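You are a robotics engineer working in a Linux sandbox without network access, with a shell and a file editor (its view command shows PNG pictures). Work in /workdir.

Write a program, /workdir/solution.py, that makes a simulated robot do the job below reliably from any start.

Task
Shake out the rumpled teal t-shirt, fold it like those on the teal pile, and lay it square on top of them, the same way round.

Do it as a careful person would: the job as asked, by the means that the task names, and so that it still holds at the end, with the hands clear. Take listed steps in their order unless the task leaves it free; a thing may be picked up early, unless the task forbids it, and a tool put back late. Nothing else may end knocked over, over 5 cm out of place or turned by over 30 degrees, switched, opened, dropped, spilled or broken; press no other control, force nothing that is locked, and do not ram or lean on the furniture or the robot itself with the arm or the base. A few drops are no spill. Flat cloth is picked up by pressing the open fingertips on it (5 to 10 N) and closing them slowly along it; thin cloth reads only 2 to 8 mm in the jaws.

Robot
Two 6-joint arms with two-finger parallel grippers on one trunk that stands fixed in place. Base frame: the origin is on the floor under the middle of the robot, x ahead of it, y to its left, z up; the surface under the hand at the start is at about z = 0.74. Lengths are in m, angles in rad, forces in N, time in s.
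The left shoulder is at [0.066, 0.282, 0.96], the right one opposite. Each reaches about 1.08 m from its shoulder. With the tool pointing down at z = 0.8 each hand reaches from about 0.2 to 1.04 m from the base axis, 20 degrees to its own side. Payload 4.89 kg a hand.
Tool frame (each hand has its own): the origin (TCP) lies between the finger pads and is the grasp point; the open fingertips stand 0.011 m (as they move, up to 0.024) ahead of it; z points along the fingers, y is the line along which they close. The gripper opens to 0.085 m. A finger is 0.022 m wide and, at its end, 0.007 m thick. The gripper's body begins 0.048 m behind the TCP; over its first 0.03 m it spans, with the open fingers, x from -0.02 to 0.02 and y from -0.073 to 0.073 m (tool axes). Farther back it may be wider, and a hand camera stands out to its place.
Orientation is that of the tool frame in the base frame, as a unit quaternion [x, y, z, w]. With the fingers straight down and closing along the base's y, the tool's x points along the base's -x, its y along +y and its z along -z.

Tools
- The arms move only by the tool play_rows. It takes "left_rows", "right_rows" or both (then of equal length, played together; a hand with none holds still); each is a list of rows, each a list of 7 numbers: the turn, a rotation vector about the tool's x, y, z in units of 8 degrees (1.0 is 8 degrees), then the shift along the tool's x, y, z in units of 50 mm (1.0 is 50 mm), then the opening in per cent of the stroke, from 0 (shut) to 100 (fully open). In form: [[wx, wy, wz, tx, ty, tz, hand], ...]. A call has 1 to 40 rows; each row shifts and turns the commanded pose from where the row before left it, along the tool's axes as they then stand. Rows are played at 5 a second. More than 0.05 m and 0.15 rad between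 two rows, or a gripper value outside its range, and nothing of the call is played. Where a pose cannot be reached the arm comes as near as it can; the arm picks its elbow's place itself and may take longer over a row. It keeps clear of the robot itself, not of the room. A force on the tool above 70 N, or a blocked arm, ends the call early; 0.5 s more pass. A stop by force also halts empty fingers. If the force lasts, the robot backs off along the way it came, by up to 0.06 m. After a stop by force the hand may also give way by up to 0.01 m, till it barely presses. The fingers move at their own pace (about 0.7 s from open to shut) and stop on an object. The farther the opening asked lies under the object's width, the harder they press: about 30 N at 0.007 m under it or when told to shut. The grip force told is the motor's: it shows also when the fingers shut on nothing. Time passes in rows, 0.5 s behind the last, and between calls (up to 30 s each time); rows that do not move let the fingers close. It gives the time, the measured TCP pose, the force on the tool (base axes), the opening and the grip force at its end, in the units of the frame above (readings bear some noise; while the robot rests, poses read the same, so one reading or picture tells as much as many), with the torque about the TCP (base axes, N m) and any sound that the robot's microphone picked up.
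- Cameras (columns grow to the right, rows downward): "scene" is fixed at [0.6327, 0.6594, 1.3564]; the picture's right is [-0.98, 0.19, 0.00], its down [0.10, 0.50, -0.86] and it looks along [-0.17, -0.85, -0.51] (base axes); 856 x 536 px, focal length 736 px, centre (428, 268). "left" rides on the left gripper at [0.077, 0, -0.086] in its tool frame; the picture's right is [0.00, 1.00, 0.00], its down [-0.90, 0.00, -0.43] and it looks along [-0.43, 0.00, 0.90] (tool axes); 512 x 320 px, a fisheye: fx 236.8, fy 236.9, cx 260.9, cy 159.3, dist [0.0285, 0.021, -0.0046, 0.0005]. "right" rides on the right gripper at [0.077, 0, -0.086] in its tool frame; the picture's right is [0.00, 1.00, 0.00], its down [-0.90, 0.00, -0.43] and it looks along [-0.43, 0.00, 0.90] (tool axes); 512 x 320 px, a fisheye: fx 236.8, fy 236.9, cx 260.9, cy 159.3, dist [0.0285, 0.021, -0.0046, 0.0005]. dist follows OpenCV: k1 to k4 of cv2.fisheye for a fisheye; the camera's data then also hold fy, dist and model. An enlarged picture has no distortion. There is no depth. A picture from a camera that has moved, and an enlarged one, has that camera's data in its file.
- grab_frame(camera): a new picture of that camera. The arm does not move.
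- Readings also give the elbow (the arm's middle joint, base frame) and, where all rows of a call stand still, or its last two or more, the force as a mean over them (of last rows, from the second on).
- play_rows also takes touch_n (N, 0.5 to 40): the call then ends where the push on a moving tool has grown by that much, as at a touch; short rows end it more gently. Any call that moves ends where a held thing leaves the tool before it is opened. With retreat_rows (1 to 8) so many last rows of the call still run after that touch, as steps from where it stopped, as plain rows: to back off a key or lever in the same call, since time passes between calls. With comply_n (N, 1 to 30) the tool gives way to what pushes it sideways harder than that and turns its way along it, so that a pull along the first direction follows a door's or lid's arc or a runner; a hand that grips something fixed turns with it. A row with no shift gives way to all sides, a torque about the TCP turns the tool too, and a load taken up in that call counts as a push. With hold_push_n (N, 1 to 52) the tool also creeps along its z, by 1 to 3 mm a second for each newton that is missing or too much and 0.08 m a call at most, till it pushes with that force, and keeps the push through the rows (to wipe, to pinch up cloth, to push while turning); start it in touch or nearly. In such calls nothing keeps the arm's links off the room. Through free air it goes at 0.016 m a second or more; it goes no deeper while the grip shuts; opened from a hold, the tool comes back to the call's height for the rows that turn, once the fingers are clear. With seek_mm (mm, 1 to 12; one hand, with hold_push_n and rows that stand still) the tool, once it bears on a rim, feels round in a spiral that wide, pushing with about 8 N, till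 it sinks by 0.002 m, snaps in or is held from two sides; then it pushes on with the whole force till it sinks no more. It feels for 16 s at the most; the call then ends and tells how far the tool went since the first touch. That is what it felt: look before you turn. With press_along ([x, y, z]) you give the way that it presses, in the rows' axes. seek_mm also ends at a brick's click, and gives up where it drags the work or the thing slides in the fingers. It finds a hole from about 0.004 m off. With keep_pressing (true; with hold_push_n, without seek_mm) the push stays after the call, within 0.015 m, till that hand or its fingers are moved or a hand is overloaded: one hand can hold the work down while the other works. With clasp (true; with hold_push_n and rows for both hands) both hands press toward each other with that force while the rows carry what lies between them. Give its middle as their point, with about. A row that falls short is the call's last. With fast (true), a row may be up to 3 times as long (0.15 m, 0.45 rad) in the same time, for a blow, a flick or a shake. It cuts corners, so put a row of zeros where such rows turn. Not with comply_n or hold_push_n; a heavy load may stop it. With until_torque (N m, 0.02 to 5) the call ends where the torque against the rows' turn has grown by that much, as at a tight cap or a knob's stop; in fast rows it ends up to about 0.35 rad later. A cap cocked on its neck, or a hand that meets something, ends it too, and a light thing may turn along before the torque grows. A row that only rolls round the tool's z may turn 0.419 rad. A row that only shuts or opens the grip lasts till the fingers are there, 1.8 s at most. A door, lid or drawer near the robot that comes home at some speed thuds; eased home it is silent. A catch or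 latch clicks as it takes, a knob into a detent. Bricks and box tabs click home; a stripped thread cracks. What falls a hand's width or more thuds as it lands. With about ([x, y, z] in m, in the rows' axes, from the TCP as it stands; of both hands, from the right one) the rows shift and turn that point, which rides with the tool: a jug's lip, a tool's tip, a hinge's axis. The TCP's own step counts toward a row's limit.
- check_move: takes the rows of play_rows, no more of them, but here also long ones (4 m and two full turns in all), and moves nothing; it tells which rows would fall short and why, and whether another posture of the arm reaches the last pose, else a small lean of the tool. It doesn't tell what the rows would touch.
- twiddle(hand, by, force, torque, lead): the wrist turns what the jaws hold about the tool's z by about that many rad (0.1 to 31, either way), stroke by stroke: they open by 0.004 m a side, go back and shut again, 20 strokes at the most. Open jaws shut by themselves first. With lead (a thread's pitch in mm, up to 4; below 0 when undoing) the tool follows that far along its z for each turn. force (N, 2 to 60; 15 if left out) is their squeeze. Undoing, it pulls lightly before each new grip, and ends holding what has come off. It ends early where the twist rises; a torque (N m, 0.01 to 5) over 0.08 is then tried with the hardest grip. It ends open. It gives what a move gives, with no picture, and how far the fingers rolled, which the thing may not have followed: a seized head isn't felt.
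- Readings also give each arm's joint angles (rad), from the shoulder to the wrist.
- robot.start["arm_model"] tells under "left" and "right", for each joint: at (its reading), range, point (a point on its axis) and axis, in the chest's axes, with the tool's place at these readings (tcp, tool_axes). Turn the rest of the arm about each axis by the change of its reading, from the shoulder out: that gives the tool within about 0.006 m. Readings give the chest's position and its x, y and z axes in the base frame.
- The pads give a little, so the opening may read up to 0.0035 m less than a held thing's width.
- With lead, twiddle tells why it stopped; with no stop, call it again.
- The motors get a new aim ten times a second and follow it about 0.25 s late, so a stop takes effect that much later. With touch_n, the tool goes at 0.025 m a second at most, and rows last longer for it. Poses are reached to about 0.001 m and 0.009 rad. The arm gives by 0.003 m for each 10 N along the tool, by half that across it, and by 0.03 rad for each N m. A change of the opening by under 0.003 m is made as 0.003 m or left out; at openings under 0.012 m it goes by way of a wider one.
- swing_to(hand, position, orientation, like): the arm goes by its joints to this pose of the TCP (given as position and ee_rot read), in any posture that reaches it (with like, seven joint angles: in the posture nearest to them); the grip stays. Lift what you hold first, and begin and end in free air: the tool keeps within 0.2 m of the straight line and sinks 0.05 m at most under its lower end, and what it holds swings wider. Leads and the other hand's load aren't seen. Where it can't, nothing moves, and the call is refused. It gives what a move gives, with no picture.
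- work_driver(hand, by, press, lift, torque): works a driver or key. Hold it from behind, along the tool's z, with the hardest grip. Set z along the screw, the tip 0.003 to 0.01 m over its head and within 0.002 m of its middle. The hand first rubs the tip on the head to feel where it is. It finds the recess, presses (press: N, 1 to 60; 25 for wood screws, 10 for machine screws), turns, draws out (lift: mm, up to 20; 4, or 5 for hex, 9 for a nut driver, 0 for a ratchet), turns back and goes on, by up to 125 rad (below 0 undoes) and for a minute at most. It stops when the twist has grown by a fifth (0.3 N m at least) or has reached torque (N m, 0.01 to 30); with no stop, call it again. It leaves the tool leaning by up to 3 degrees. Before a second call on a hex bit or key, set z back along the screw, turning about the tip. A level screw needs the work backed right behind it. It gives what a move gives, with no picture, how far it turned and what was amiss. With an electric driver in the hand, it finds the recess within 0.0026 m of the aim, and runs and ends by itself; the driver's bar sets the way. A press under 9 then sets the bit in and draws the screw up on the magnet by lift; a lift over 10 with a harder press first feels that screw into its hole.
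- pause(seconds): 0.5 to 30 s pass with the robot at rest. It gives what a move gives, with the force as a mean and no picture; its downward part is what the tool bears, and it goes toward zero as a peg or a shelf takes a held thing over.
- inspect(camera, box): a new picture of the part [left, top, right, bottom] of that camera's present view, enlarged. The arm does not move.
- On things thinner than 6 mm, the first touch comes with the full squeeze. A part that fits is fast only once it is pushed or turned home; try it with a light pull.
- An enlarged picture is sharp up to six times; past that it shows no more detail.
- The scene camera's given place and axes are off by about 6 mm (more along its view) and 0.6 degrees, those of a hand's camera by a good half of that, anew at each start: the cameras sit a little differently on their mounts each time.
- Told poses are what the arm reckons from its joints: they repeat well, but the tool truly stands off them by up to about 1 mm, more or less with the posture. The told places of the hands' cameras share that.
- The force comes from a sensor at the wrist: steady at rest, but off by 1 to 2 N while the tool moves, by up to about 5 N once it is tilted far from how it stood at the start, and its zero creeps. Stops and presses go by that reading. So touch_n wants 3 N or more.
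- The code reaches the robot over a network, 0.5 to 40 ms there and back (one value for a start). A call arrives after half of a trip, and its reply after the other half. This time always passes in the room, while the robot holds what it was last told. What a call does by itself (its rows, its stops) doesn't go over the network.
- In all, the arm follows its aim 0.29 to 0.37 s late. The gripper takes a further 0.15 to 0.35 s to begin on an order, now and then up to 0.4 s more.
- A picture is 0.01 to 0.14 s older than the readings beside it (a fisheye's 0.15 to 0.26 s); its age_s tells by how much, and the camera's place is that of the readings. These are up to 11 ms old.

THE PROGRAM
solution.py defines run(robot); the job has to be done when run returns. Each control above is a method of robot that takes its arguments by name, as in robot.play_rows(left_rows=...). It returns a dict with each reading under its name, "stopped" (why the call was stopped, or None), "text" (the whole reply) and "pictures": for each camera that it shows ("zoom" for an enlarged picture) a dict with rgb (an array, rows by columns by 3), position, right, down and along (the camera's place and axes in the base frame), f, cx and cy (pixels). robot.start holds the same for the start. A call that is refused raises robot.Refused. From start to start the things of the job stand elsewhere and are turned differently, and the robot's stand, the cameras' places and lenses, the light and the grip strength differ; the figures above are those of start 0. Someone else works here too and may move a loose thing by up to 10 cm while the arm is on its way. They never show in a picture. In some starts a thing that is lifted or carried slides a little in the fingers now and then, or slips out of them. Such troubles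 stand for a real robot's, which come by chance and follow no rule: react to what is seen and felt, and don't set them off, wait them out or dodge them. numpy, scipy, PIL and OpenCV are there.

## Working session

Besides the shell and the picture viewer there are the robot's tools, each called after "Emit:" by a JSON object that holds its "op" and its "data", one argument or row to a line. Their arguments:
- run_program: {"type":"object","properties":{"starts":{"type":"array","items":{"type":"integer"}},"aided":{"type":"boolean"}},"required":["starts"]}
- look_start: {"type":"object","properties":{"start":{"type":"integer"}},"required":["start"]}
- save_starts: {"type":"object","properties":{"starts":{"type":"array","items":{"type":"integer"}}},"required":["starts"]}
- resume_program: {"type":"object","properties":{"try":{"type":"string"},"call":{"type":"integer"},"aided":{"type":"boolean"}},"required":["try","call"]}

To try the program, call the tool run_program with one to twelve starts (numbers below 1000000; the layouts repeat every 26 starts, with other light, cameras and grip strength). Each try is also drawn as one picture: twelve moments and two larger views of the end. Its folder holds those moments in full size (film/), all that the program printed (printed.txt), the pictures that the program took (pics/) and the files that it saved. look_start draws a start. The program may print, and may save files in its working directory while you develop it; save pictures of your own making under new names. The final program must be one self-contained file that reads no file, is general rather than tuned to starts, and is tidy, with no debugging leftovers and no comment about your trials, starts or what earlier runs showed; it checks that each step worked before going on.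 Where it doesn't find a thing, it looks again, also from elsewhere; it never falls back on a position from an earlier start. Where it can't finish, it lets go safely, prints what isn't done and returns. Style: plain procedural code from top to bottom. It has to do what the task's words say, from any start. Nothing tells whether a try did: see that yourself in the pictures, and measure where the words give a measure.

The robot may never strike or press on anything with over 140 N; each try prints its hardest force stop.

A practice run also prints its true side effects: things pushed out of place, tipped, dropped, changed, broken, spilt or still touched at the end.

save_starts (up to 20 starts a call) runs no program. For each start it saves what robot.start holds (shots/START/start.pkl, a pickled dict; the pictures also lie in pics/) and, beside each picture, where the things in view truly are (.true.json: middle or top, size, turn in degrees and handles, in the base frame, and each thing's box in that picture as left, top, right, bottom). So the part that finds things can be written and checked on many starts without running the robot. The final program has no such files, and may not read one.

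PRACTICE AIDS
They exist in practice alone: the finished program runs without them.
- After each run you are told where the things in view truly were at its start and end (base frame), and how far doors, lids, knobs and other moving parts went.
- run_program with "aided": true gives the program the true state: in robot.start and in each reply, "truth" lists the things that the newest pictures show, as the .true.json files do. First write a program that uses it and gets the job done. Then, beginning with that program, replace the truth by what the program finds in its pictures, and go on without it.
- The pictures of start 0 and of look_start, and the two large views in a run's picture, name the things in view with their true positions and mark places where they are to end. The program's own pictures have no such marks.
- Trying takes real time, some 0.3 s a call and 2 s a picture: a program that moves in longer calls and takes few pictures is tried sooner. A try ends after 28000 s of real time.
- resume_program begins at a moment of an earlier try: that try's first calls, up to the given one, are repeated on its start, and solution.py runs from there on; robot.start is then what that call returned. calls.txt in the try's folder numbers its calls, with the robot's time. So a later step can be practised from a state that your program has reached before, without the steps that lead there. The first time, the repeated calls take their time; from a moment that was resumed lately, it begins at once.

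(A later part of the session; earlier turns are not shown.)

```bash
cd /workdir; cat new/a_base.py
```

```text
"""Shake out a rumpled t-shirt, fold it like those on the pile and lay it square on top of them.

The shirt is hung by its corners, its shoulders and its sides until it lies flat. Its sides are
folded in and its collar half is folded over. Only one hand reaches the pile where it stands, so
the pile is slid up to the folded shirt, both hands draw the shirt onto it, and it is slid back.

A frame is (x, y, angle) on the table; its u runs across a shirt and its v from collar to hem.
"""
from contextlib import suppress

import cv2
import numpy as np
from scipy.ndimage import gaussian_filter1d
from scipy.spatial import cKDTree
from scipy.spatial.transform import Rotation

HANDS = ("left", "right")
SIDE = {"left": 1, "right": -1}
OTHER = {"left": "right", "right": "left"}
STROKE = 0.085
SHUT_TIP = 0.024

TOP = 0.74
PILE_TOP = TOP + 0.039
TABLE_DEPTH = 0.70

LENGTH = 0.675
HALF_BODY = 0.228
HALF_FOLDED = 0.137
FOLDED_LENGTH = 0.35
LEEWAY = 0.018
NECK = [(0.02, 0.02), (0.05, 0.012), (0.075, 0)]
OPEN_SIDE = [(0.212, 0.062), (0.365, 0.161), (0.282, 0.286), (HALF_BODY, 0.26), (HALF_BODY, LENGTH)]
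FOLDED_SIDE = [(HALF_FOLDED, 0.031), (HALF_FOLDED, LENGTH)]

CELL = 0.0025
MAP_ORIGIN = np.array([0.0, -1.1])
MAP_X, MAP_Y = np.meshgrid(np.arange(0.0, 1.3, CELL), np.arange(-1.1, 0.95, CELL), indexing="ij")

now = {}
table = {}


# ---------------------------------------------------------------- plane geometry

def unit(v):
    return np.asarray(v, float) / (np.linalg.norm(v) + 1e-12)


def at(xy, z):
    return np.array([xy[0], xy[1], z])


def angle_of(v):
    return np.degrees(np.arctan2(v[1], v[0]))


def wrapped(degrees):
    return (degrees + 180) % 360 - 180


def axes(frame):
    """The frame's u and v directions, as rows."""
    c, s = np.cos(frame[2]), np.sin(frame[2])
    return np.array([[c, s], [-s, c]])


def place(frame, uv):
    return np.asarray(uv, float) @ axes(frame) + frame[:2]


def local(frame, xy):
    return (np.asarray(xy, float) - frame[:2]) @ axes(frame).T


# ---------------------------------------------------------------- the arms

def pose(hand):
    reading = now["reading"]
    return np.array(reading[hand + "_position"]), Rotation.from_quat(reading[hand + "_ee_rot"])


def fingertips(hand):
    position, rotation = pose(hand)
    return position + rotation.apply([0, 0, SHUT_TIP])


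def finger_lead(width):
    """How far the fingertips stand ahead of the TCP at this opening."""
    return SHUT_TIP - 0.057 + np.sqrt(0.057 ** 2 - (width / 2 - 0.006) ** 2)


def holds(hand, least=0.0013):
    return now["opening"][hand] == 0 and now["reading"][hand + "_width"] > least


def check_grips():
    if not all(holds(hand) for hand in HANDS):
        raise RuntimeError("the cloth slipped")


def aim(azimuth=0, tilt=0, yaw=0):
    """The tool pointing down, turned by yaw about the vertical and then tilted toward the azimuth."""
    a = np.radians(azimuth)
    lean = Rotation.from_rotvec(np.radians(tilt) * np.array([np.sin(a), -np.cos(a), 0]))
    return lean * Rotation.from_euler("z", yaw, degrees=True) * Rotation.from_quat([0, 1, 0, 0])


def yaw_of(hand):
    rotation = pose(hand)[1]
    z = rotation.apply([0, 0, 1])
    upright = Rotation.from_rotvec(unit(np.cross(z, [0, 0, -1])) * np.arccos(np.clip(-z[2], -1, 1)))
    return wrapped(angle_of((upright * rotation).apply([0, 1, 0])) - 90)


def shoulder_of(hand):
    return np.array([0.06, 0.42 * SIDE[hand], 0.96])


def bearing(hand, xy):
    return angle_of(np.asarray(xy)[:2] - shoulder_of(hand)[:2])


def joints(hand, position, rotation):
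    """The arm's joints from the TCP to the shoulder, and how squarely the wrist stands (0 to 1)."""
    shoulder, z = shoulder_of(hand), rotation.apply([0, 0, 1])
    wrist = position - 0.242 * z
    out = wrist - shoulder
    swing = np.arctan2(out[1], out[0]) + SIDE[hand] * np.arcsin(min(1, 0.134 / np.hypot(out[0], out[1])))
    normal = np.array([-np.sin(swing), np.cos(swing), 0])
    link, offset = np.cross(z, normal), 0.134 * SIDE[hand] * normal
    inner = wrist - 0.1 * unit(link)
    line = inner + offset - shoulder
    span = np.linalg.norm(line)
    along = np.clip((span ** 2 + 0.425 ** 2 - 0.392 ** 2) / (2 * span), 0, 0.425)
    elbow = shoulder + (along * line + np.sqrt(0.425 ** 2 - along ** 2) * np.cross(line, normal)) / span
    chain = [position, wrist, inner, inner + offset, elbow, elbow - offset, shoulder - offset]
    return np.array(chain), np.linalg.norm(link)


def fits(hand, position, rotation, stretch=0.80):
    """Whether the arm reaches this pose with the hand clear of the table, the wall and the trunk."""
    chain, squareness = joints(hand, position, rotation)
    shoulder = shoulder_of(hand)
    body = position + rotation.apply([[0, 0, -0.06], [0, 0, -0.3], [0.04, 0, -0.086]])
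    rim = position + rotation.apply([[0.11, 0.025, -0.065], [0.11, -0.025, -0.065], [0, 0.07, -0.05],
                                     [0, -0.07, -0.05], [-0.08, 0, -0.13]])
    return (0.24 < np.linalg.norm(chain[3] - shoulder) < stretch and squareness > 0.35
            and np.linalg.norm(chain[1, :2] - shoulder[:2]) > 0.19
            and rotation.apply([1, 0, 0]) @ unit(chain[1] - chain[2]) < 0.87
            and body[:, 0].max() < table["far"] - 0.135
            and rim[:, 2].min() > TOP + 0.008 and rim[np.argmin(rim[:, 2]), 0] > 0.15)


def skeleton(hand, position, rotation):
    chain = joints(hand, position, rotation)[0]
    links = chain[:-1] + np.linspace(0, 1, 7)[:, None, None] * np.diff(chain, axis=0)
    return np.vstack([links.reshape(-1, 3), position + rotation.apply([0.065, 0, -0.086])])


def arm_gap(a, b):
    return float(np.sqrt(((a[:, None] - b) ** 2).sum(-1).min()))


def cheapest(tries, pose_for):
    """The first few of the (cost, aim's arguments) for which pose_for gives a position."""
    found = []
    for cost, angles in sorted(tries):
        rotation = aim(*angles)
        position = pose_for(rotation)
        if position is not None:
            found.append((cost, position, rotation))
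        if len(found) == 24:
            break
    return found


def choose(options):
    """Of each hand's (cost, position, rotation), the cheapest that leave room between the arms."""
    if not all(options.values()):
        raise RuntimeError("a place is out of reach")
    if len(options) == 1:
        return {hand: found[0][1:] for hand, found in options.items()}
    left, right = ([(cost, (p, r), skeleton(hand, p, r)) for cost, p, r in options[hand]] for hand in HANDS)
    a, b = min(((a, b) for a in left for b in right),
               key=lambda pair: pair[0][0] + pair[1][0] + 2000 * max(0, 0.17 - arm_gap(pair[0][2], pair[1][2])))
    if arm_gap(a[2], b[2]) < 0.13:
        raise RuntimeError("the arms are in each other's way")
    return {"left": a[1], "right": b[1]}


def carry_options(hand, tip, yaw, azimuth, tilt, spare=0):
    """Poses with the shut fingertips at this point and room to shift on by `spare`, by how far they
    point from the way asked."""
    def pose_for(rotation):
        position = tip - rotation.apply([0, 0, SHUT_TIP])
        return position if fits(hand, position, rotation) and fits(hand, position + spare, rotation, 0.815) else None

    wish = np.radians(tilt)
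    tries = [(0, (azimuth, tilt, yaw)), (abs(tilt), (0, 0, yaw))]
    for swerve in range(-180, 180, 15):
        for lean in np.radians(range(10, 101, 10)):
            nearness = np.cos(lean) * np.cos(wish) + np.sin(lean) * np.sin(wish) * np.cos(np.radians(swerve))
            tries.append((np.degrees(np.arccos(min(1, nearness))), (azimuth + swerve, np.degrees(lean), yaw)))
    return cheapest(tries, pose_for)


def carry(tips, yaws, azimuth, tilt, spare=0, **pace):
    """A leg that takes the shut fingertips to these points, tilted toward the azimuth where the arms allow."""
    poses = choose({hand: carry_options(hand, tip, yaws[hand], azimuth, tilt, spare) for hand, tip in tips.items()})
    return dict({hand: (*poses[hand], 0) for hand in tips}, **pace)


def shifted(shifts, opening=None, **pace):
    """A leg that shifts the hands from where they stand now."""
    return dict({hand: (pose(hand)[0] + shift, None, opening) for hand, shift in shifts.items()}, **pace)


def move(*legs, **options):
    """Play the legs. Each gives hands their (position, rotation, opening), with None for a part that
    stays, and may ask for a least number of "rows" or a longest "step"."""
    poses = {hand: pose(hand) for hand in HANDS if any(hand in leg for leg in legs)}
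    rows = {hand: [] for hand in poses}
    pace = 2.9 if options.get("fast") else 0.97
    for leg in legs:
        count, changes = leg.get("rows", 1), {}
        for hand, (position, rotation) in poses.items():
            goal, heading, opening = leg.get(hand, (None, None, None))
            shift = np.zeros(3) if goal is None else goal - position
            spin = np.zeros(3) if heading is None else (rotation.inv() * heading).as_rotvec()
            now["opening"][hand] = now["opening"][hand] if opening is None else opening
            count = max(count, np.linalg.norm(shift) / leg.get("step", 0.05 * pace), np.linalg.norm(spin) / (0.15 * pace))
            changes[hand] = shift, spin
        count = int(np.ceil(count))
        for hand, (shift, spin) in changes.items():
            position, rotation = poses[hand]
            for i in range(count):
                step = (rotation * Rotation.from_rotvec(spin * i / count)).inv().apply(shift / count)
                rows[hand].append([float(a) for a in (*np.degrees(spin / count) / 8, *step / 0.05, now["opening"][hand])])
            poses[hand] = position + shift, rotation * Rotation.from_rotvec(spin)
    for first in range(0, max(map(len, rows.values())), 40):
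        part = {hand + "_rows": played[first:first + 40] for hand, played in rows.items()}
        now["reading"] = now["robot"].play_rows(**part, **options)
        if now["reading"]["stopped"] and "touch_n" in options:
            return
        if now["reading"]["stopped"]:
            raise RuntimeError(now["reading"]["stopped"])
    if any(np.linalg.norm(pose(hand)[0] - goal) > 0.06 for hand, (goal, _) in poses.items()):
        raise RuntimeError("a hand fell short of its place")
```

```bash
cd /workdir; cat new/d_pile.py; cat new/r35.py
```

```text
# ---------------------------------------------------------------- the pile

def beside(hand, pile, side, clear, height, along):
    """The open hand nearly upright at one long side of the pile, both fingers along it."""
    tips = at(place(pile, (side * (HALF_FOLDED + 0.017 + clear), along)), TOP + 0.004 + height)
    for tilt in (*range(6, 31, 2), 6):
        rotation = aim(angle_of(-side * axes(pile)[0]), tilt, np.degrees(pile[2]) - 180)
        position = tips + rotation.apply([0, 0, -finger_lead(STROKE)]) + [0, 0, 0.0002 * (tilt - 6)]
        if fits(hand, position, rotation, 0.808):
            break
    return position, rotation, 100


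def at_sides(sides, pile, clear, height=0.0, **pace):
    """A leg with these hands at these sides of the pile; two hands stand a little staggered."""
    stagger = 0.045 * (len(sides) - 1)
    return dict({hand: beside(hand, pile, side, clear, height, -stagger * side) for hand, side in sides.items()}, **pace)


def come_down_beside(sides):
    move(at_sides(sides, table["pile"], 0.03, 0.085), fast=True)
    move(at_sides(sides, table["pile"], 0.03, 0.05))
    move(at_sides(sides, table["pile"], 0.03, step=0.005), touch_n=10)
    if now["reading"]["stopped"]:
        raise RuntimeError("a hand came down on something beside the pile")


def view_pile(hand, aside):
    """A view from above the pile, or this far to the left of it."""
    other, (x, y) = OTHER[hand], table["pile"][:2] + [0, aside]
    move({hand: look_pose(hand, y, x - 0.17), other: look_pose(other, SIDE[other] * max(SIDE[other] * y + 0.5, 0))}, fast=True)
    return take_views([hand])[0]


def look_at_pile():
    """Look down on the pile, from other places too if need be, and bring its frame up to date."""
    for aside in (0, 0.12, -0.08):
        view = view_pile("right", aside)
        if follow_pile(view):
            return view
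    raise RuntimeError("the pile is not where it should be")


def push_pile(y):
    """Slide the pile sideways with the right hand."""
    goal = np.r_[table["pile"][0], y, table["pile"][2]]
    sides = {"right": -np.sign(y - table["pile"][1])}
    come_down_beside(sides)
    move(at_sides(sides, table["pile"], 0, rows=3), at_sides(sides, goal, 0, step=0.02))
    table["pile"] = goal
    move(at_sides(sides, goal, 0.02, rows=2), at_sides(sides, goal, 0.03, 0.085))


def clamp_pile(first):
    """Close in on the pile's sides until both hands press on it, and give their clearance then."""
    for clear in np.arange(first, -0.016, -0.0015):
        move(at_sides(SIDE, table["pile"], clear))
        if min(np.linalg.norm(now["reading"][hand + "_wrist_force"][:2]) for hand in HANDS) > 5:
            return clear
    move(at_sides(SIDE, table["pile"], 0.025, rows=2))
    raise RuntimeError("the hands did not meet the pile")


def turn_pile(goal):
    """Hold the pile between both hands and slide and turn it to this frame."""
    start, clear = table["pile"], 0.001
    come_down_beside(SIDE)
    move(at_sides(SIDE, start, 0.004, rows=4))
    for parts in np.linspace(0, 1, 19)[1:].reshape(3, -1):
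        clear = clamp_pile(clear)
        move(*[at_sides(SIDE, start + (goal - start) * part, clear) for part in parts])
        table["pile"] = start + (goal - start) * parts[-1]
    move(at_sides(SIDE, goal, 0.02, rows=2), at_sides(SIDE, goal, 0.025, 0.085))


def move_pile(goal, turning_y):
    """Take the next step that brings the pile to this frame, and tell whether it stands there. Both
    hands reach it from turning_y on."""
    look_at_pile()
    x, y, angle = table["pile"]
    lengthwise = abs(np.sin(angle)) > 0.97
    if abs(angle - goal[2]) < 0.1 and abs(x - goal[0]) < 0.03:
        if abs(y - goal[1]) < 0.02 or not lengthwise:
            return True
        push_pile(goal[1])
    elif lengthwise and y < turning_y - 0.03:
        push_pile(turning_y)
    else:
        turn_pile(np.r_[goal[0], max(goal[1], turning_y), goal[2]])
    return False


def stack_mask(view):
    """The outline of the pile with what lies on it."""
    above = plane_view(view["picture"], view["hand"], PILE_TOP + 0.004)
    for part in blobs(above["teal"], 0.06):
        if part[cell(table["pile"])]:
            return part
    raise RuntimeError("the pile is out of sight")


def draw_onto_pile(length):
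    """Pinch the shirt's fold with both hands and draw it along onto the pile, or tell that it is there.
    The fold is carried high, so that little of the shirt's weight drags on the pile."""
    view = view_pile("left", 0.12)
    frame, width, total = folded_frame(stack_mask(view))
    pile = table["pile"] = np.r_[place(frame, (0, (total - FOLDED_LENGTH) / 2)), frame[2]]
    mask = find_shirt([view])
    if mask is not None and area(mask) > 1.6 * HALF_FOLDED * length:
        frame, width, length = folded_frame(mask)
        floor, inset = TOP, 0
    elif total < FOLDED_LENGTH + 0.012 + LEEWAY:
        return True
    else:
        frame = np.r_[place(frame, (0, (length - total) / 2)), frame[2]]
        floor, inset = PILE_TOP, 0.02
    down = axes(frame)[1]
    spots = {hand: (place(frame, (SIDE[hand] * (width / 2 - 0.035), length / 2 - inset)), -down) for hand in HANDS}
    grips = pinch(spots, 0.033, 0.017, {"left": 0, "right": 0}, floor + 0.002)
    yaws = {hand: yaw_of(hand) + np.degrees(pile[2] - frame[2]) for hand in HANDS}
    ends = {hand: place(pile, local(frame, grip) * [1.01, 1]) for hand, grip in grips.items()}
    distance = np.linalg.norm(ends["left"] - grips["left"])
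    rise = min(0.1, distance)
    high = 1 - 0.5 * rise / distance

    def along(part, height):
        tips = {hand: at(grips[hand] + (ends[hand] - grips[hand]) * part, PILE_TOP + 0.02 + height) for hand in HANDS}
        return carry(tips, yaws, angle_of(-down), 20 * part, at(0.035 * down, 0.07), step=0.025)

    move(along(0.03, 0), *[along(high * part, rise) for part in (0.25, 0.6, 1)], along(1, 0))
    release({hand: axes(pile)[1] for hand in HANDS}, 0.025)
    return False


# ---------------------------------------------------------------- the job

def fold_shirt():
    stage, trouble, failures = "heaped", "it did not come out neat", 0
    for _ in range(40):
        try:
            stage, failures = next_step(stage), 0
        except RuntimeError as error:
            trouble, failures = error, failures + 1
            stage = "stuck" if failures >= 3 else stage
        if stage == "checked":
            return
    raise RuntimeError(f"the shirt is not folded: {trouble}")


def let_go():
    """Put down whatever is still held, and lift the open hands clear."""
    lower = {hand: [0, 0, min(0, TOP + 0.1 - pose(hand)[0][2])] for hand in HANDS if holds(hand)}
    shut = {hand: (None, None, max(40, now["opening"][hand])) for hand in HANDS}
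    for leg in (lambda: shifted(lower), lambda: dict(shut, rows=3), lambda: shifted({hand: [0, 0, 0.07] for hand in HANDS})):
        with suppress(RuntimeError):
            move(leg(), {hand: (None, None, None) for hand in HANDS})


def repeat(what, step, *arguments):
    """Repeat a step until it tells that its work is done."""
    trouble = "it did not stay in place"
    for _ in range(7):
        try:
            if step(*arguments):
                return
        except RuntimeError as error:
            trouble = error
            let_go()
    raise RuntimeError(f"{what}: {trouble}")


def stack_shirt():
    frame, _, length = folded_frame(glance(HANDS))
    home = table["pile"]
    goal = np.r_[place(frame, (0, length / 2 + 0.05 + FOLDED_LENGTH / 2)), frame[2]]
    try:
        repeat("the pile is not beside the shirt", move_pile, goal, goal[1] - 0.06)
        repeat("the shirt is not on the pile", draw_onto_pile, length)
    finally:
        repeat("the pile is not back in its place", move_pile, home, goal[1] - 0.06)
    mask = stack_mask(look_at_pile())
    if overhang(mask, table["pile"], HALF_FOLDED, -FOLDED_LENGTH / 2, FOLDED_LENGTH / 2) > 0.025:
        raise RuntimeError("the shirt does not lie square on the pile")


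def run(robot):
    now.update(robot=robot, reading=robot.start, opening={hand: 100 for hand in HANDS},
               misses=0, corners=0, turns=0, far_fold=HALF_FOLDED + 0.004)
    try:
        survey()
        fold_shirt()
        stack_shirt()
    except (RuntimeError, robot.Refused) as trouble:
        print("Not done:", trouble)
        let_go()

def _resumed(robot):
    import glob
    now.update(robot=robot, reading=robot.start, opening={hand: 100 for hand in HANDS}, misses=0, corners=0, turns=0, far_fold=0.143)
    table.update(near=0.1975,far=0.8975,left=0.605,mid=0.18124999999999997,pile=np.array([0.4393678046469772, -0.3826611213038298, 1.578990992297897]))
    try:
        stage=_STAGE
        while stage!='checked':
            new=next_step(stage)
            if new=='spread': return
            stage=new
        stack_shirt()
    except RuntimeError as e: say('Not done',e); let_go()
_FROM,_STAGE='/workdir/runs/021_start35/080_look.pkl','both sides in'
def _main(robot):
    return _resumed(robot) if robot.start['clock']>0 else _run(robot)
```

```bash
cd /workdir; cat new/b_see.py
```

```text
# ---------------------------------------------------------------- seeing

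def cell(xy):
    index = np.rint((np.asarray(xy)[:2] - MAP_ORIGIN) / CELL).astype(int)
    return tuple(np.clip(index, 0, np.array(MAP_X.shape) - 1))


def spot(index):
    return np.asarray(index, float) * CELL + MAP_ORIGIN


def disc(radius):
    return cv2.getStructuringElement(cv2.MORPH_ELLIPSE, (2 * round(radius / CELL) + 1,) * 2)


def project(picture, points):
    """The pixels of a hand's fisheye camera that show these points."""
    offset = np.asarray(points, np.float32) - np.float32(picture["position"])
    x, y, z = (offset @ np.float32(picture[axis]) for axis in ("right", "down", "along"))
    radius = np.hypot(x, y) + 1e-9
    angle = np.arctan2(radius, z)
    k, square = np.float32(picture["dist"]), angle * angle
    bent = angle * (1 + square * (k[0] + square * (k[1] + square * (k[2] + square * k[3]))))
    scale = np.where(angle < 1.12, bent / radius, 1e6)
    return np.float32(picture["cx"] + picture["f"] * scale * x), np.float32(picture["cy"] + picture["fy"] * scale * y)


def unhidden(picture, hand):
    """The pixels that the hand's own gripper does not cover."""
    position, rotation = pose(hand)
    width = now["reading"][hand + "_width"]
    boxes = [((-0.024, 0.024), (-0.078, 0.078), (-0.085, -0.043))]
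    for s in (-1, 1):
        boxes.append(((-0.014, 0.014), (s * (width / 2 - 0.003), s * (width / 2 + 0.012)), (-0.03, finger_lead(width) + 0.003)))
        boxes.append(((-0.018, 0.018), (s * (width / 2 - 0.006), s * (width / 2 + 0.03)), (-0.05, finger_lead(width) - 0.034)))
    free = np.zeros(picture["rgb"].shape[:2], np.uint8)
    free[1:-1, 1:-1] = 1
    for box in boxes:
        grid = np.stack(np.meshgrid(*[np.linspace(*span, 4) for span in box]), -1).reshape(-1, 3)
        pixels = np.stack(project(picture, position + rotation.apply(grid)), -1)
        pixels = pixels[np.abs(pixels).max(1) < 5000]
        if len(pixels) > 2:
            cv2.fillConvexPoly(free, cv2.convexHull(np.int32(pixels)), 0)
    return free


def plane_view(picture, hand, z=TOP + 0.004):
    """The picture as a map of the plane at height z, with its colours set against the table's white."""
    columns, rows = project(picture, np.stack([MAP_X, MAP_Y, np.full_like(MAP_X, z)], -1))
    seen = cv2.remap(unhidden(picture, hand), columns, rows, cv2.INTER_NEAREST) > 0
    rgb = cv2.blur(cv2.remap(picture["rgb"], columns, rows, cv2.INTER_LINEAR), (3, 3)).astype(np.float32) + 3
    top = seen & (MAP_X > table["near"] + 0.03) & (MAP_X < table["far"] - 0.05) & (np.abs(MAP_Y - table["mid"]) < 0.45)
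    samples = rgb[top if top.sum() > 500 else seen]
    rgb /= np.median(samples[samples.min(1) >= np.percentile(samples.min(1), 80)], 0)
    r, g, b = np.moveaxis(rgb, -1, 0)
    teal = seen & (g - r > 0.11 * (g + r)) & (b < 1.12 * g)
    distance = np.hypot(MAP_X - picture["position"][0], MAP_Y - picture["position"][1])
    return {"picture": picture, "hand": hand, "seen": seen, "rgb": rgb, "teal": teal,
            "pale": seen & ~teal & (r + g + b > 1.3), "orange": seen & (r > 1.3 * b) & (r > 0.55),
            "weight": np.float32(1 / (1 + (distance / 0.6) ** 2))}


def take_views(hands=HANDS):
    return [plane_view(now["robot"].grab_frame(camera=hand)["pictures"][hand], hand) for hand in hands]


def blobs(mask, least):
    """The mask's parts of more than this area, with their holes filled, the largest first."""
    mask = cv2.morphologyEx(np.uint8(mask), cv2.MORPH_OPEN, np.ones((3, 3), np.uint8))
    mask = cv2.morphologyEx(mask, cv2.MORPH_CLOSE, disc(0.005))
    contours = sorted(cv2.findContours(mask, cv2.RETR_EXTERNAL, cv2.CHAIN_APPROX_NONE)[0], key=cv2.contourArea)
    return [cv2.drawContours(np.zeros_like(mask), [contour], 0, 1, -1)
            for contour in contours[::-1] if cv2.contourArea(contour) * CELL ** 2 > least]


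def outline(mask):
    return spot(max(cv2.findContours(mask, cv2.RETR_EXTERNAL, cv2.CHAIN_APPROX_NONE)[0], key=len)[:, 0, ::-1])


def edge(mask, point, inward, reach=0.06):
    """Where the mask begins on the line through this point."""
    for t in np.arange(-reach, reach, CELL / 2):
        if mask[cell(point + t * inward)]:
            return point + t * inward
    raise RuntimeError("the cloth's edge is not where it was expected")


def area(mask):
    return mask.sum() * CELL ** 2


def along_rim(rim, corner, distance, way):
    """The point of the rim that lies this far from the corner, on the side this way."""
    out = rim - corner
    return rim[np.argmax(out @ way - 5 * np.abs(np.linalg.norm(out, axis=1) - distance))]


def way_in(mask, point):
    inside = spot(np.argwhere(mask))
    return unit(inside[np.linalg.norm(inside - point, axis=1) < 0.05].mean(0) - point)


def pattern(near_side, far_side):
    """The outline of a shirt in its frame, with its sides at negative and positive u as given."""
    return np.vstack([NECK + far_side, np.array(NECK + near_side)[::-1] * [-1, 1]])


def folded_pattern():
    """The outline of a folded shirt about its middle."""
    return np.minimum(pattern(FOLDED_SIDE, FOLDED_SIDE), [1, FOLDED_LENGTH]) - [0, FOLDED_LENGTH / 2]


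def resample(polygon, step):
    """Evenly spaced points of a closed line, and its outward normals there."""
    polygon = np.vstack([polygon, polygon[:1]])
    run = np.r_[0, np.cumsum(np.linalg.norm(np.diff(polygon, axis=0), axis=1))]
    points = np.stack([np.interp(np.arange(0, run[-1] - step / 2, step), run, column) for column in polygon.T], 1)
    normals = (np.roll(points, -1, 0) - np.roll(points, 1, 0))[:, ::-1] * [1, -1]
    return points, np.sign(np.sum(points * normals)) * normals / np.linalg.norm(normals, axis=1)[:, None]


def fit(mask, shape):
    """Lay the shape on as much of the mask's outline as will match. Gives the shape's frame, points
    along the shape, and how well each of them is matched (0 to 1; nan beyond the table's edge)."""
    rim, rim_normals = resample(gaussian_filter1d(outline(mask), 2, axis=0, mode="wrap"), 0.005)
    on_table = rim[:, 0] > table["near"] + 0.008
    if on_table.sum() < 30:
        raise RuntimeError("too little of the cloth is on the table")
    rim, rim_normals = (rim + CELL / 2 * rim_normals)[on_table], rim_normals[on_table]
    tree = cKDTree(np.c_[rim, 0.02 * rim_normals])
    points, normals = resample(shape, 0.01)
    middle = points.mean(0)
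    weights = np.where((points[:, 1] < shape[:, 1].min() + 0.1) & (np.abs(points[:, 0]) < 0.16), 2.0, 1.0)

    guesses = []
    for angle in np.radians(np.arange(0, 360, 4)):
        turned = axes((0, 0, angle))
        i, j = np.nonzero(normals @ turned @ rim_normals[::2].T > 0.93)
        bins = np.int32((rim[::2][j] - (points[i] - middle) @ turned + [0.5, 1.6]) / 0.012)
        votes = np.bincount(bins[:, 0] * 270 + bins[:, 1], weights[i], 200 * 270).astype(float)
        votes = cv2.GaussianBlur(votes.reshape(200, 270), (3, 3), 0)
        peak = np.array(np.unravel_index(votes.argmax(), votes.shape))
        guesses.append((votes.max(), np.r_[(peak + 0.5) * 0.012 - [0.5, 1.6] - middle @ turned, angle]))

    results = []
    for _, frame in sorted(guesses, key=lambda guess: -guess[0])[:14]:
        for reach in (0.025, 0.02, 0.014, 0.01, 0.01):
            placed = place(frame, points)
            distances, j = tree.query(np.c_[placed, 0.02 * normals @ axes(frame)])
            trust = weights * np.exp(-(distances / reach) ** 2)
            arms, n = placed - placed.mean(0), rim_normals[j]
            slopes = np.c_[n, arms[:, 0] * n[:, 1] - arms[:, 1] * n[:, 0]]
            change = np.linalg.solve(slopes.T @ (slopes * trust[:, None]) + np.diag([0.1, 0.1, 0.01]),
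                                     slopes.T @ (trust * ((rim[j] - placed) * n).sum(1)))
            origin = place(np.r_[placed.mean(0) + change[:2], change[2]], frame[:2] - placed.mean(0))
            frame = np.r_[origin, frame[2] + change[2]]
        hits = np.exp(-(tree.query(np.c_[place(frame, points), 0.02 * normals @ axes(frame)])[0] / 0.014) ** 2)
        results.append((weights @ hits, frame, hits))
    _, frame, hits = max(results, key=lambda result: result[0])
    hits[place(frame, points)[:, 0] < table["near"] + 0.012] = np.nan
    return np.r_[frame[:2], np.radians(wrapped(np.degrees(frame[2])))], points, hits


def share(match, u_range=(-1, 1), v_range=(-1, 1)):
    """How well this part of a fitted shape is matched."""
    _, points, hits = match
    u, v = points.T
    part = hits[(u > min(u_range)) & (u < max(u_range)) & (v > v_range[0]) & (v < v_range[1])]
    return float(np.nanmean(part)) if np.isfinite(part).any() else 0.5


def around_pile(margin):
    u, v = np.moveaxis(local(table["pile"], np.dstack([MAP_X, MAP_Y])), -1, 0)
    return (np.abs(u) < HALF_FOLDED + margin) & (np.abs(v) < FOLDED_LENGTH / 2 + 0.01 + margin)


def solid(mask):
    return sum(blobs(mask, 0.003), np.zeros(mask.shape, np.uint8))


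def find_pile(view, zone=True):
    """The frame of the teal thing in this zone that is shaped like a folded shirt, or None."""
    above = plane_view(view["picture"], view["hand"], PILE_TOP - 0.01)
    footprint = solid(view["teal"]) & solid(above["teal"]) & zone
    best = max((fit(part, folded_pattern()) for part in blobs(footprint, 0.06)), key=share, default=None)
    return best[0] if best is not None and share(best) > 0.55 else None


def follow_pile(view):
    """Bring the pile's frame up to date, and tell whether it was seen."""
    frame = find_pile(view, around_pile(0.12))
    if frame is None or np.linalg.norm(frame[:2] - table["pile"][:2]) > 0.13:
        return False
    turned = (frame[2] - table["pile"][2] + np.pi / 2) % np.pi - np.pi / 2
    table["pile"] = np.r_[frame[:2], table["pile"][2] + turned]
    return True


def first_drop(profile):
    """The index of the first marked fall in this profile."""
    fall = np.nan_to_num(np.convolve(profile.filled(np.nan), [-1, -1, -1, -1, 0, 1, 1, 1, 1], "valid"))
    first = np.argmax(fall >= 0.35 * fall.max())
    return 4 + first + int(np.argmax(fall[first:first + 6]))


def measure_table(views, pile):
    """Find the table's edges, going out from the pile's outline."""
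    (i0, j0), (i1, j1) = cell(pile.min(0)), cell(pile.max(0) + [0, 0.5])
    hidden = [np.repeat((~view["seen"] | view["teal"])[..., None], 3, -1) for view in views]
    rgb = np.ma.mean(np.ma.array([view["rgb"] for view in views], mask=hidden), 0)
    near = i0 - first_drop(np.ma.median(rgb[max(0, i0 - 56):i0 + 1, j0:j1, 1], 1)[::-1])
    left = j1 + first_drop(np.ma.median(rgb[i0:i1, j1:j1 + 240, 2], 0))
    table["near"], table["left"] = spot((near, left))
    table["far"] = table["near"] + TABLE_DEPTH
    table["mid"] = (table["left"] + pile[:, 1].max()) / 2


def survey():
    """Find the table's edges and the pile."""
    for x, y in ((0.5, 0), (0.56, -0.15), (0.44, 0.15)):
        table.update(near=0.1, far=0.9, mid=y)
        move({hand: (np.array([x, y + 0.25 * SIDE[hand], 1.3]), aim(0, -10), 100) for hand in HANDS}, fast=True)
        views = take_views()
        parts = blobs(views[0]["teal"] | views[1]["teal"], 0.03)
        if parts:
            measure_table(views, outline(max(parts, key=lambda part: share(fit(part, folded_pattern())))))
            move({hand: look_pose(hand, table["mid"] - 0.03 + 0.3 * SIDE[hand]) for hand in HANDS}, fast=True)
            table["pile"] = find_pile(take_views(["right"])[0])
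            if table["pile"] is not None:
                return
    raise RuntimeError("the pile was not found")


def find_shirt(views):
    """The shirt's mask, or None."""
    teal, pale = (cv2.GaussianBlur(sum(view[kind] * view["weight"] for view in views), (0, 0), 1.6)
                  for kind in ("teal", "pale"))
    printed = np.any([view["orange"] for view in views], 0) & (MAP_Y < table["left"] - 0.02) & (MAP_X > table["near"] + 0.02)
    zone = ((MAP_X > table["near"] - 0.06) & (MAP_X < table["far"] + 0.02)
            & (MAP_Y < table["left"] + 0.2) & (MAP_Y > table["pile"][1] - 0.1) & ~around_pile(0.016))
    parts = blobs(((teal > pale + 0.03) | printed) & zone, 0.003)
    return parts[0] if parts else None


def print_area(mask, views):
    inner = cv2.erode(mask, disc(0.02)) > 0
    return max(area(view["pale"] & inner) for view in views)


def look_pose(hand, y, near=0.0):
    """A pose high over the table from which the hand's camera takes in its depth from x = near on."""
    near = max(near, table["near"])
    position = np.array([min(near + 0.2, 0.6), y, 1.32])
    for tilt in range(-10, 40, 2):
        rotation = aim(0, tilt)
        camera = position + rotation.apply([0.077, 0, -0.086])
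        nearest = camera[0] + (camera[2] - TOP) * np.tan(np.radians(tilt - 11))
        if fits(hand, position, rotation) and nearest > near - 0.09:
            break
    return position, rotation, 100


def look():
    """Raise both hands and find the shirt, from other places too if need be."""
    for aside in (0, 0.15, -0.15):
        move({hand: look_pose(hand, table["mid"] + 0.22 * SIDE[hand] + aside) for hand in HANDS}, fast=True)
        views = take_views()
        follow_pile(views[1])
        mask = find_shirt(views)
        if mask is not None:
            return mask, views
    raise RuntimeError("the shirt was not found")


def glance(hands):
    """The shirt's mask as these hands see it from where they are."""
    mask = find_shirt(take_views(hands))
    if mask is None:
        raise RuntimeError("the shirt is out of sight")
    return mask
```

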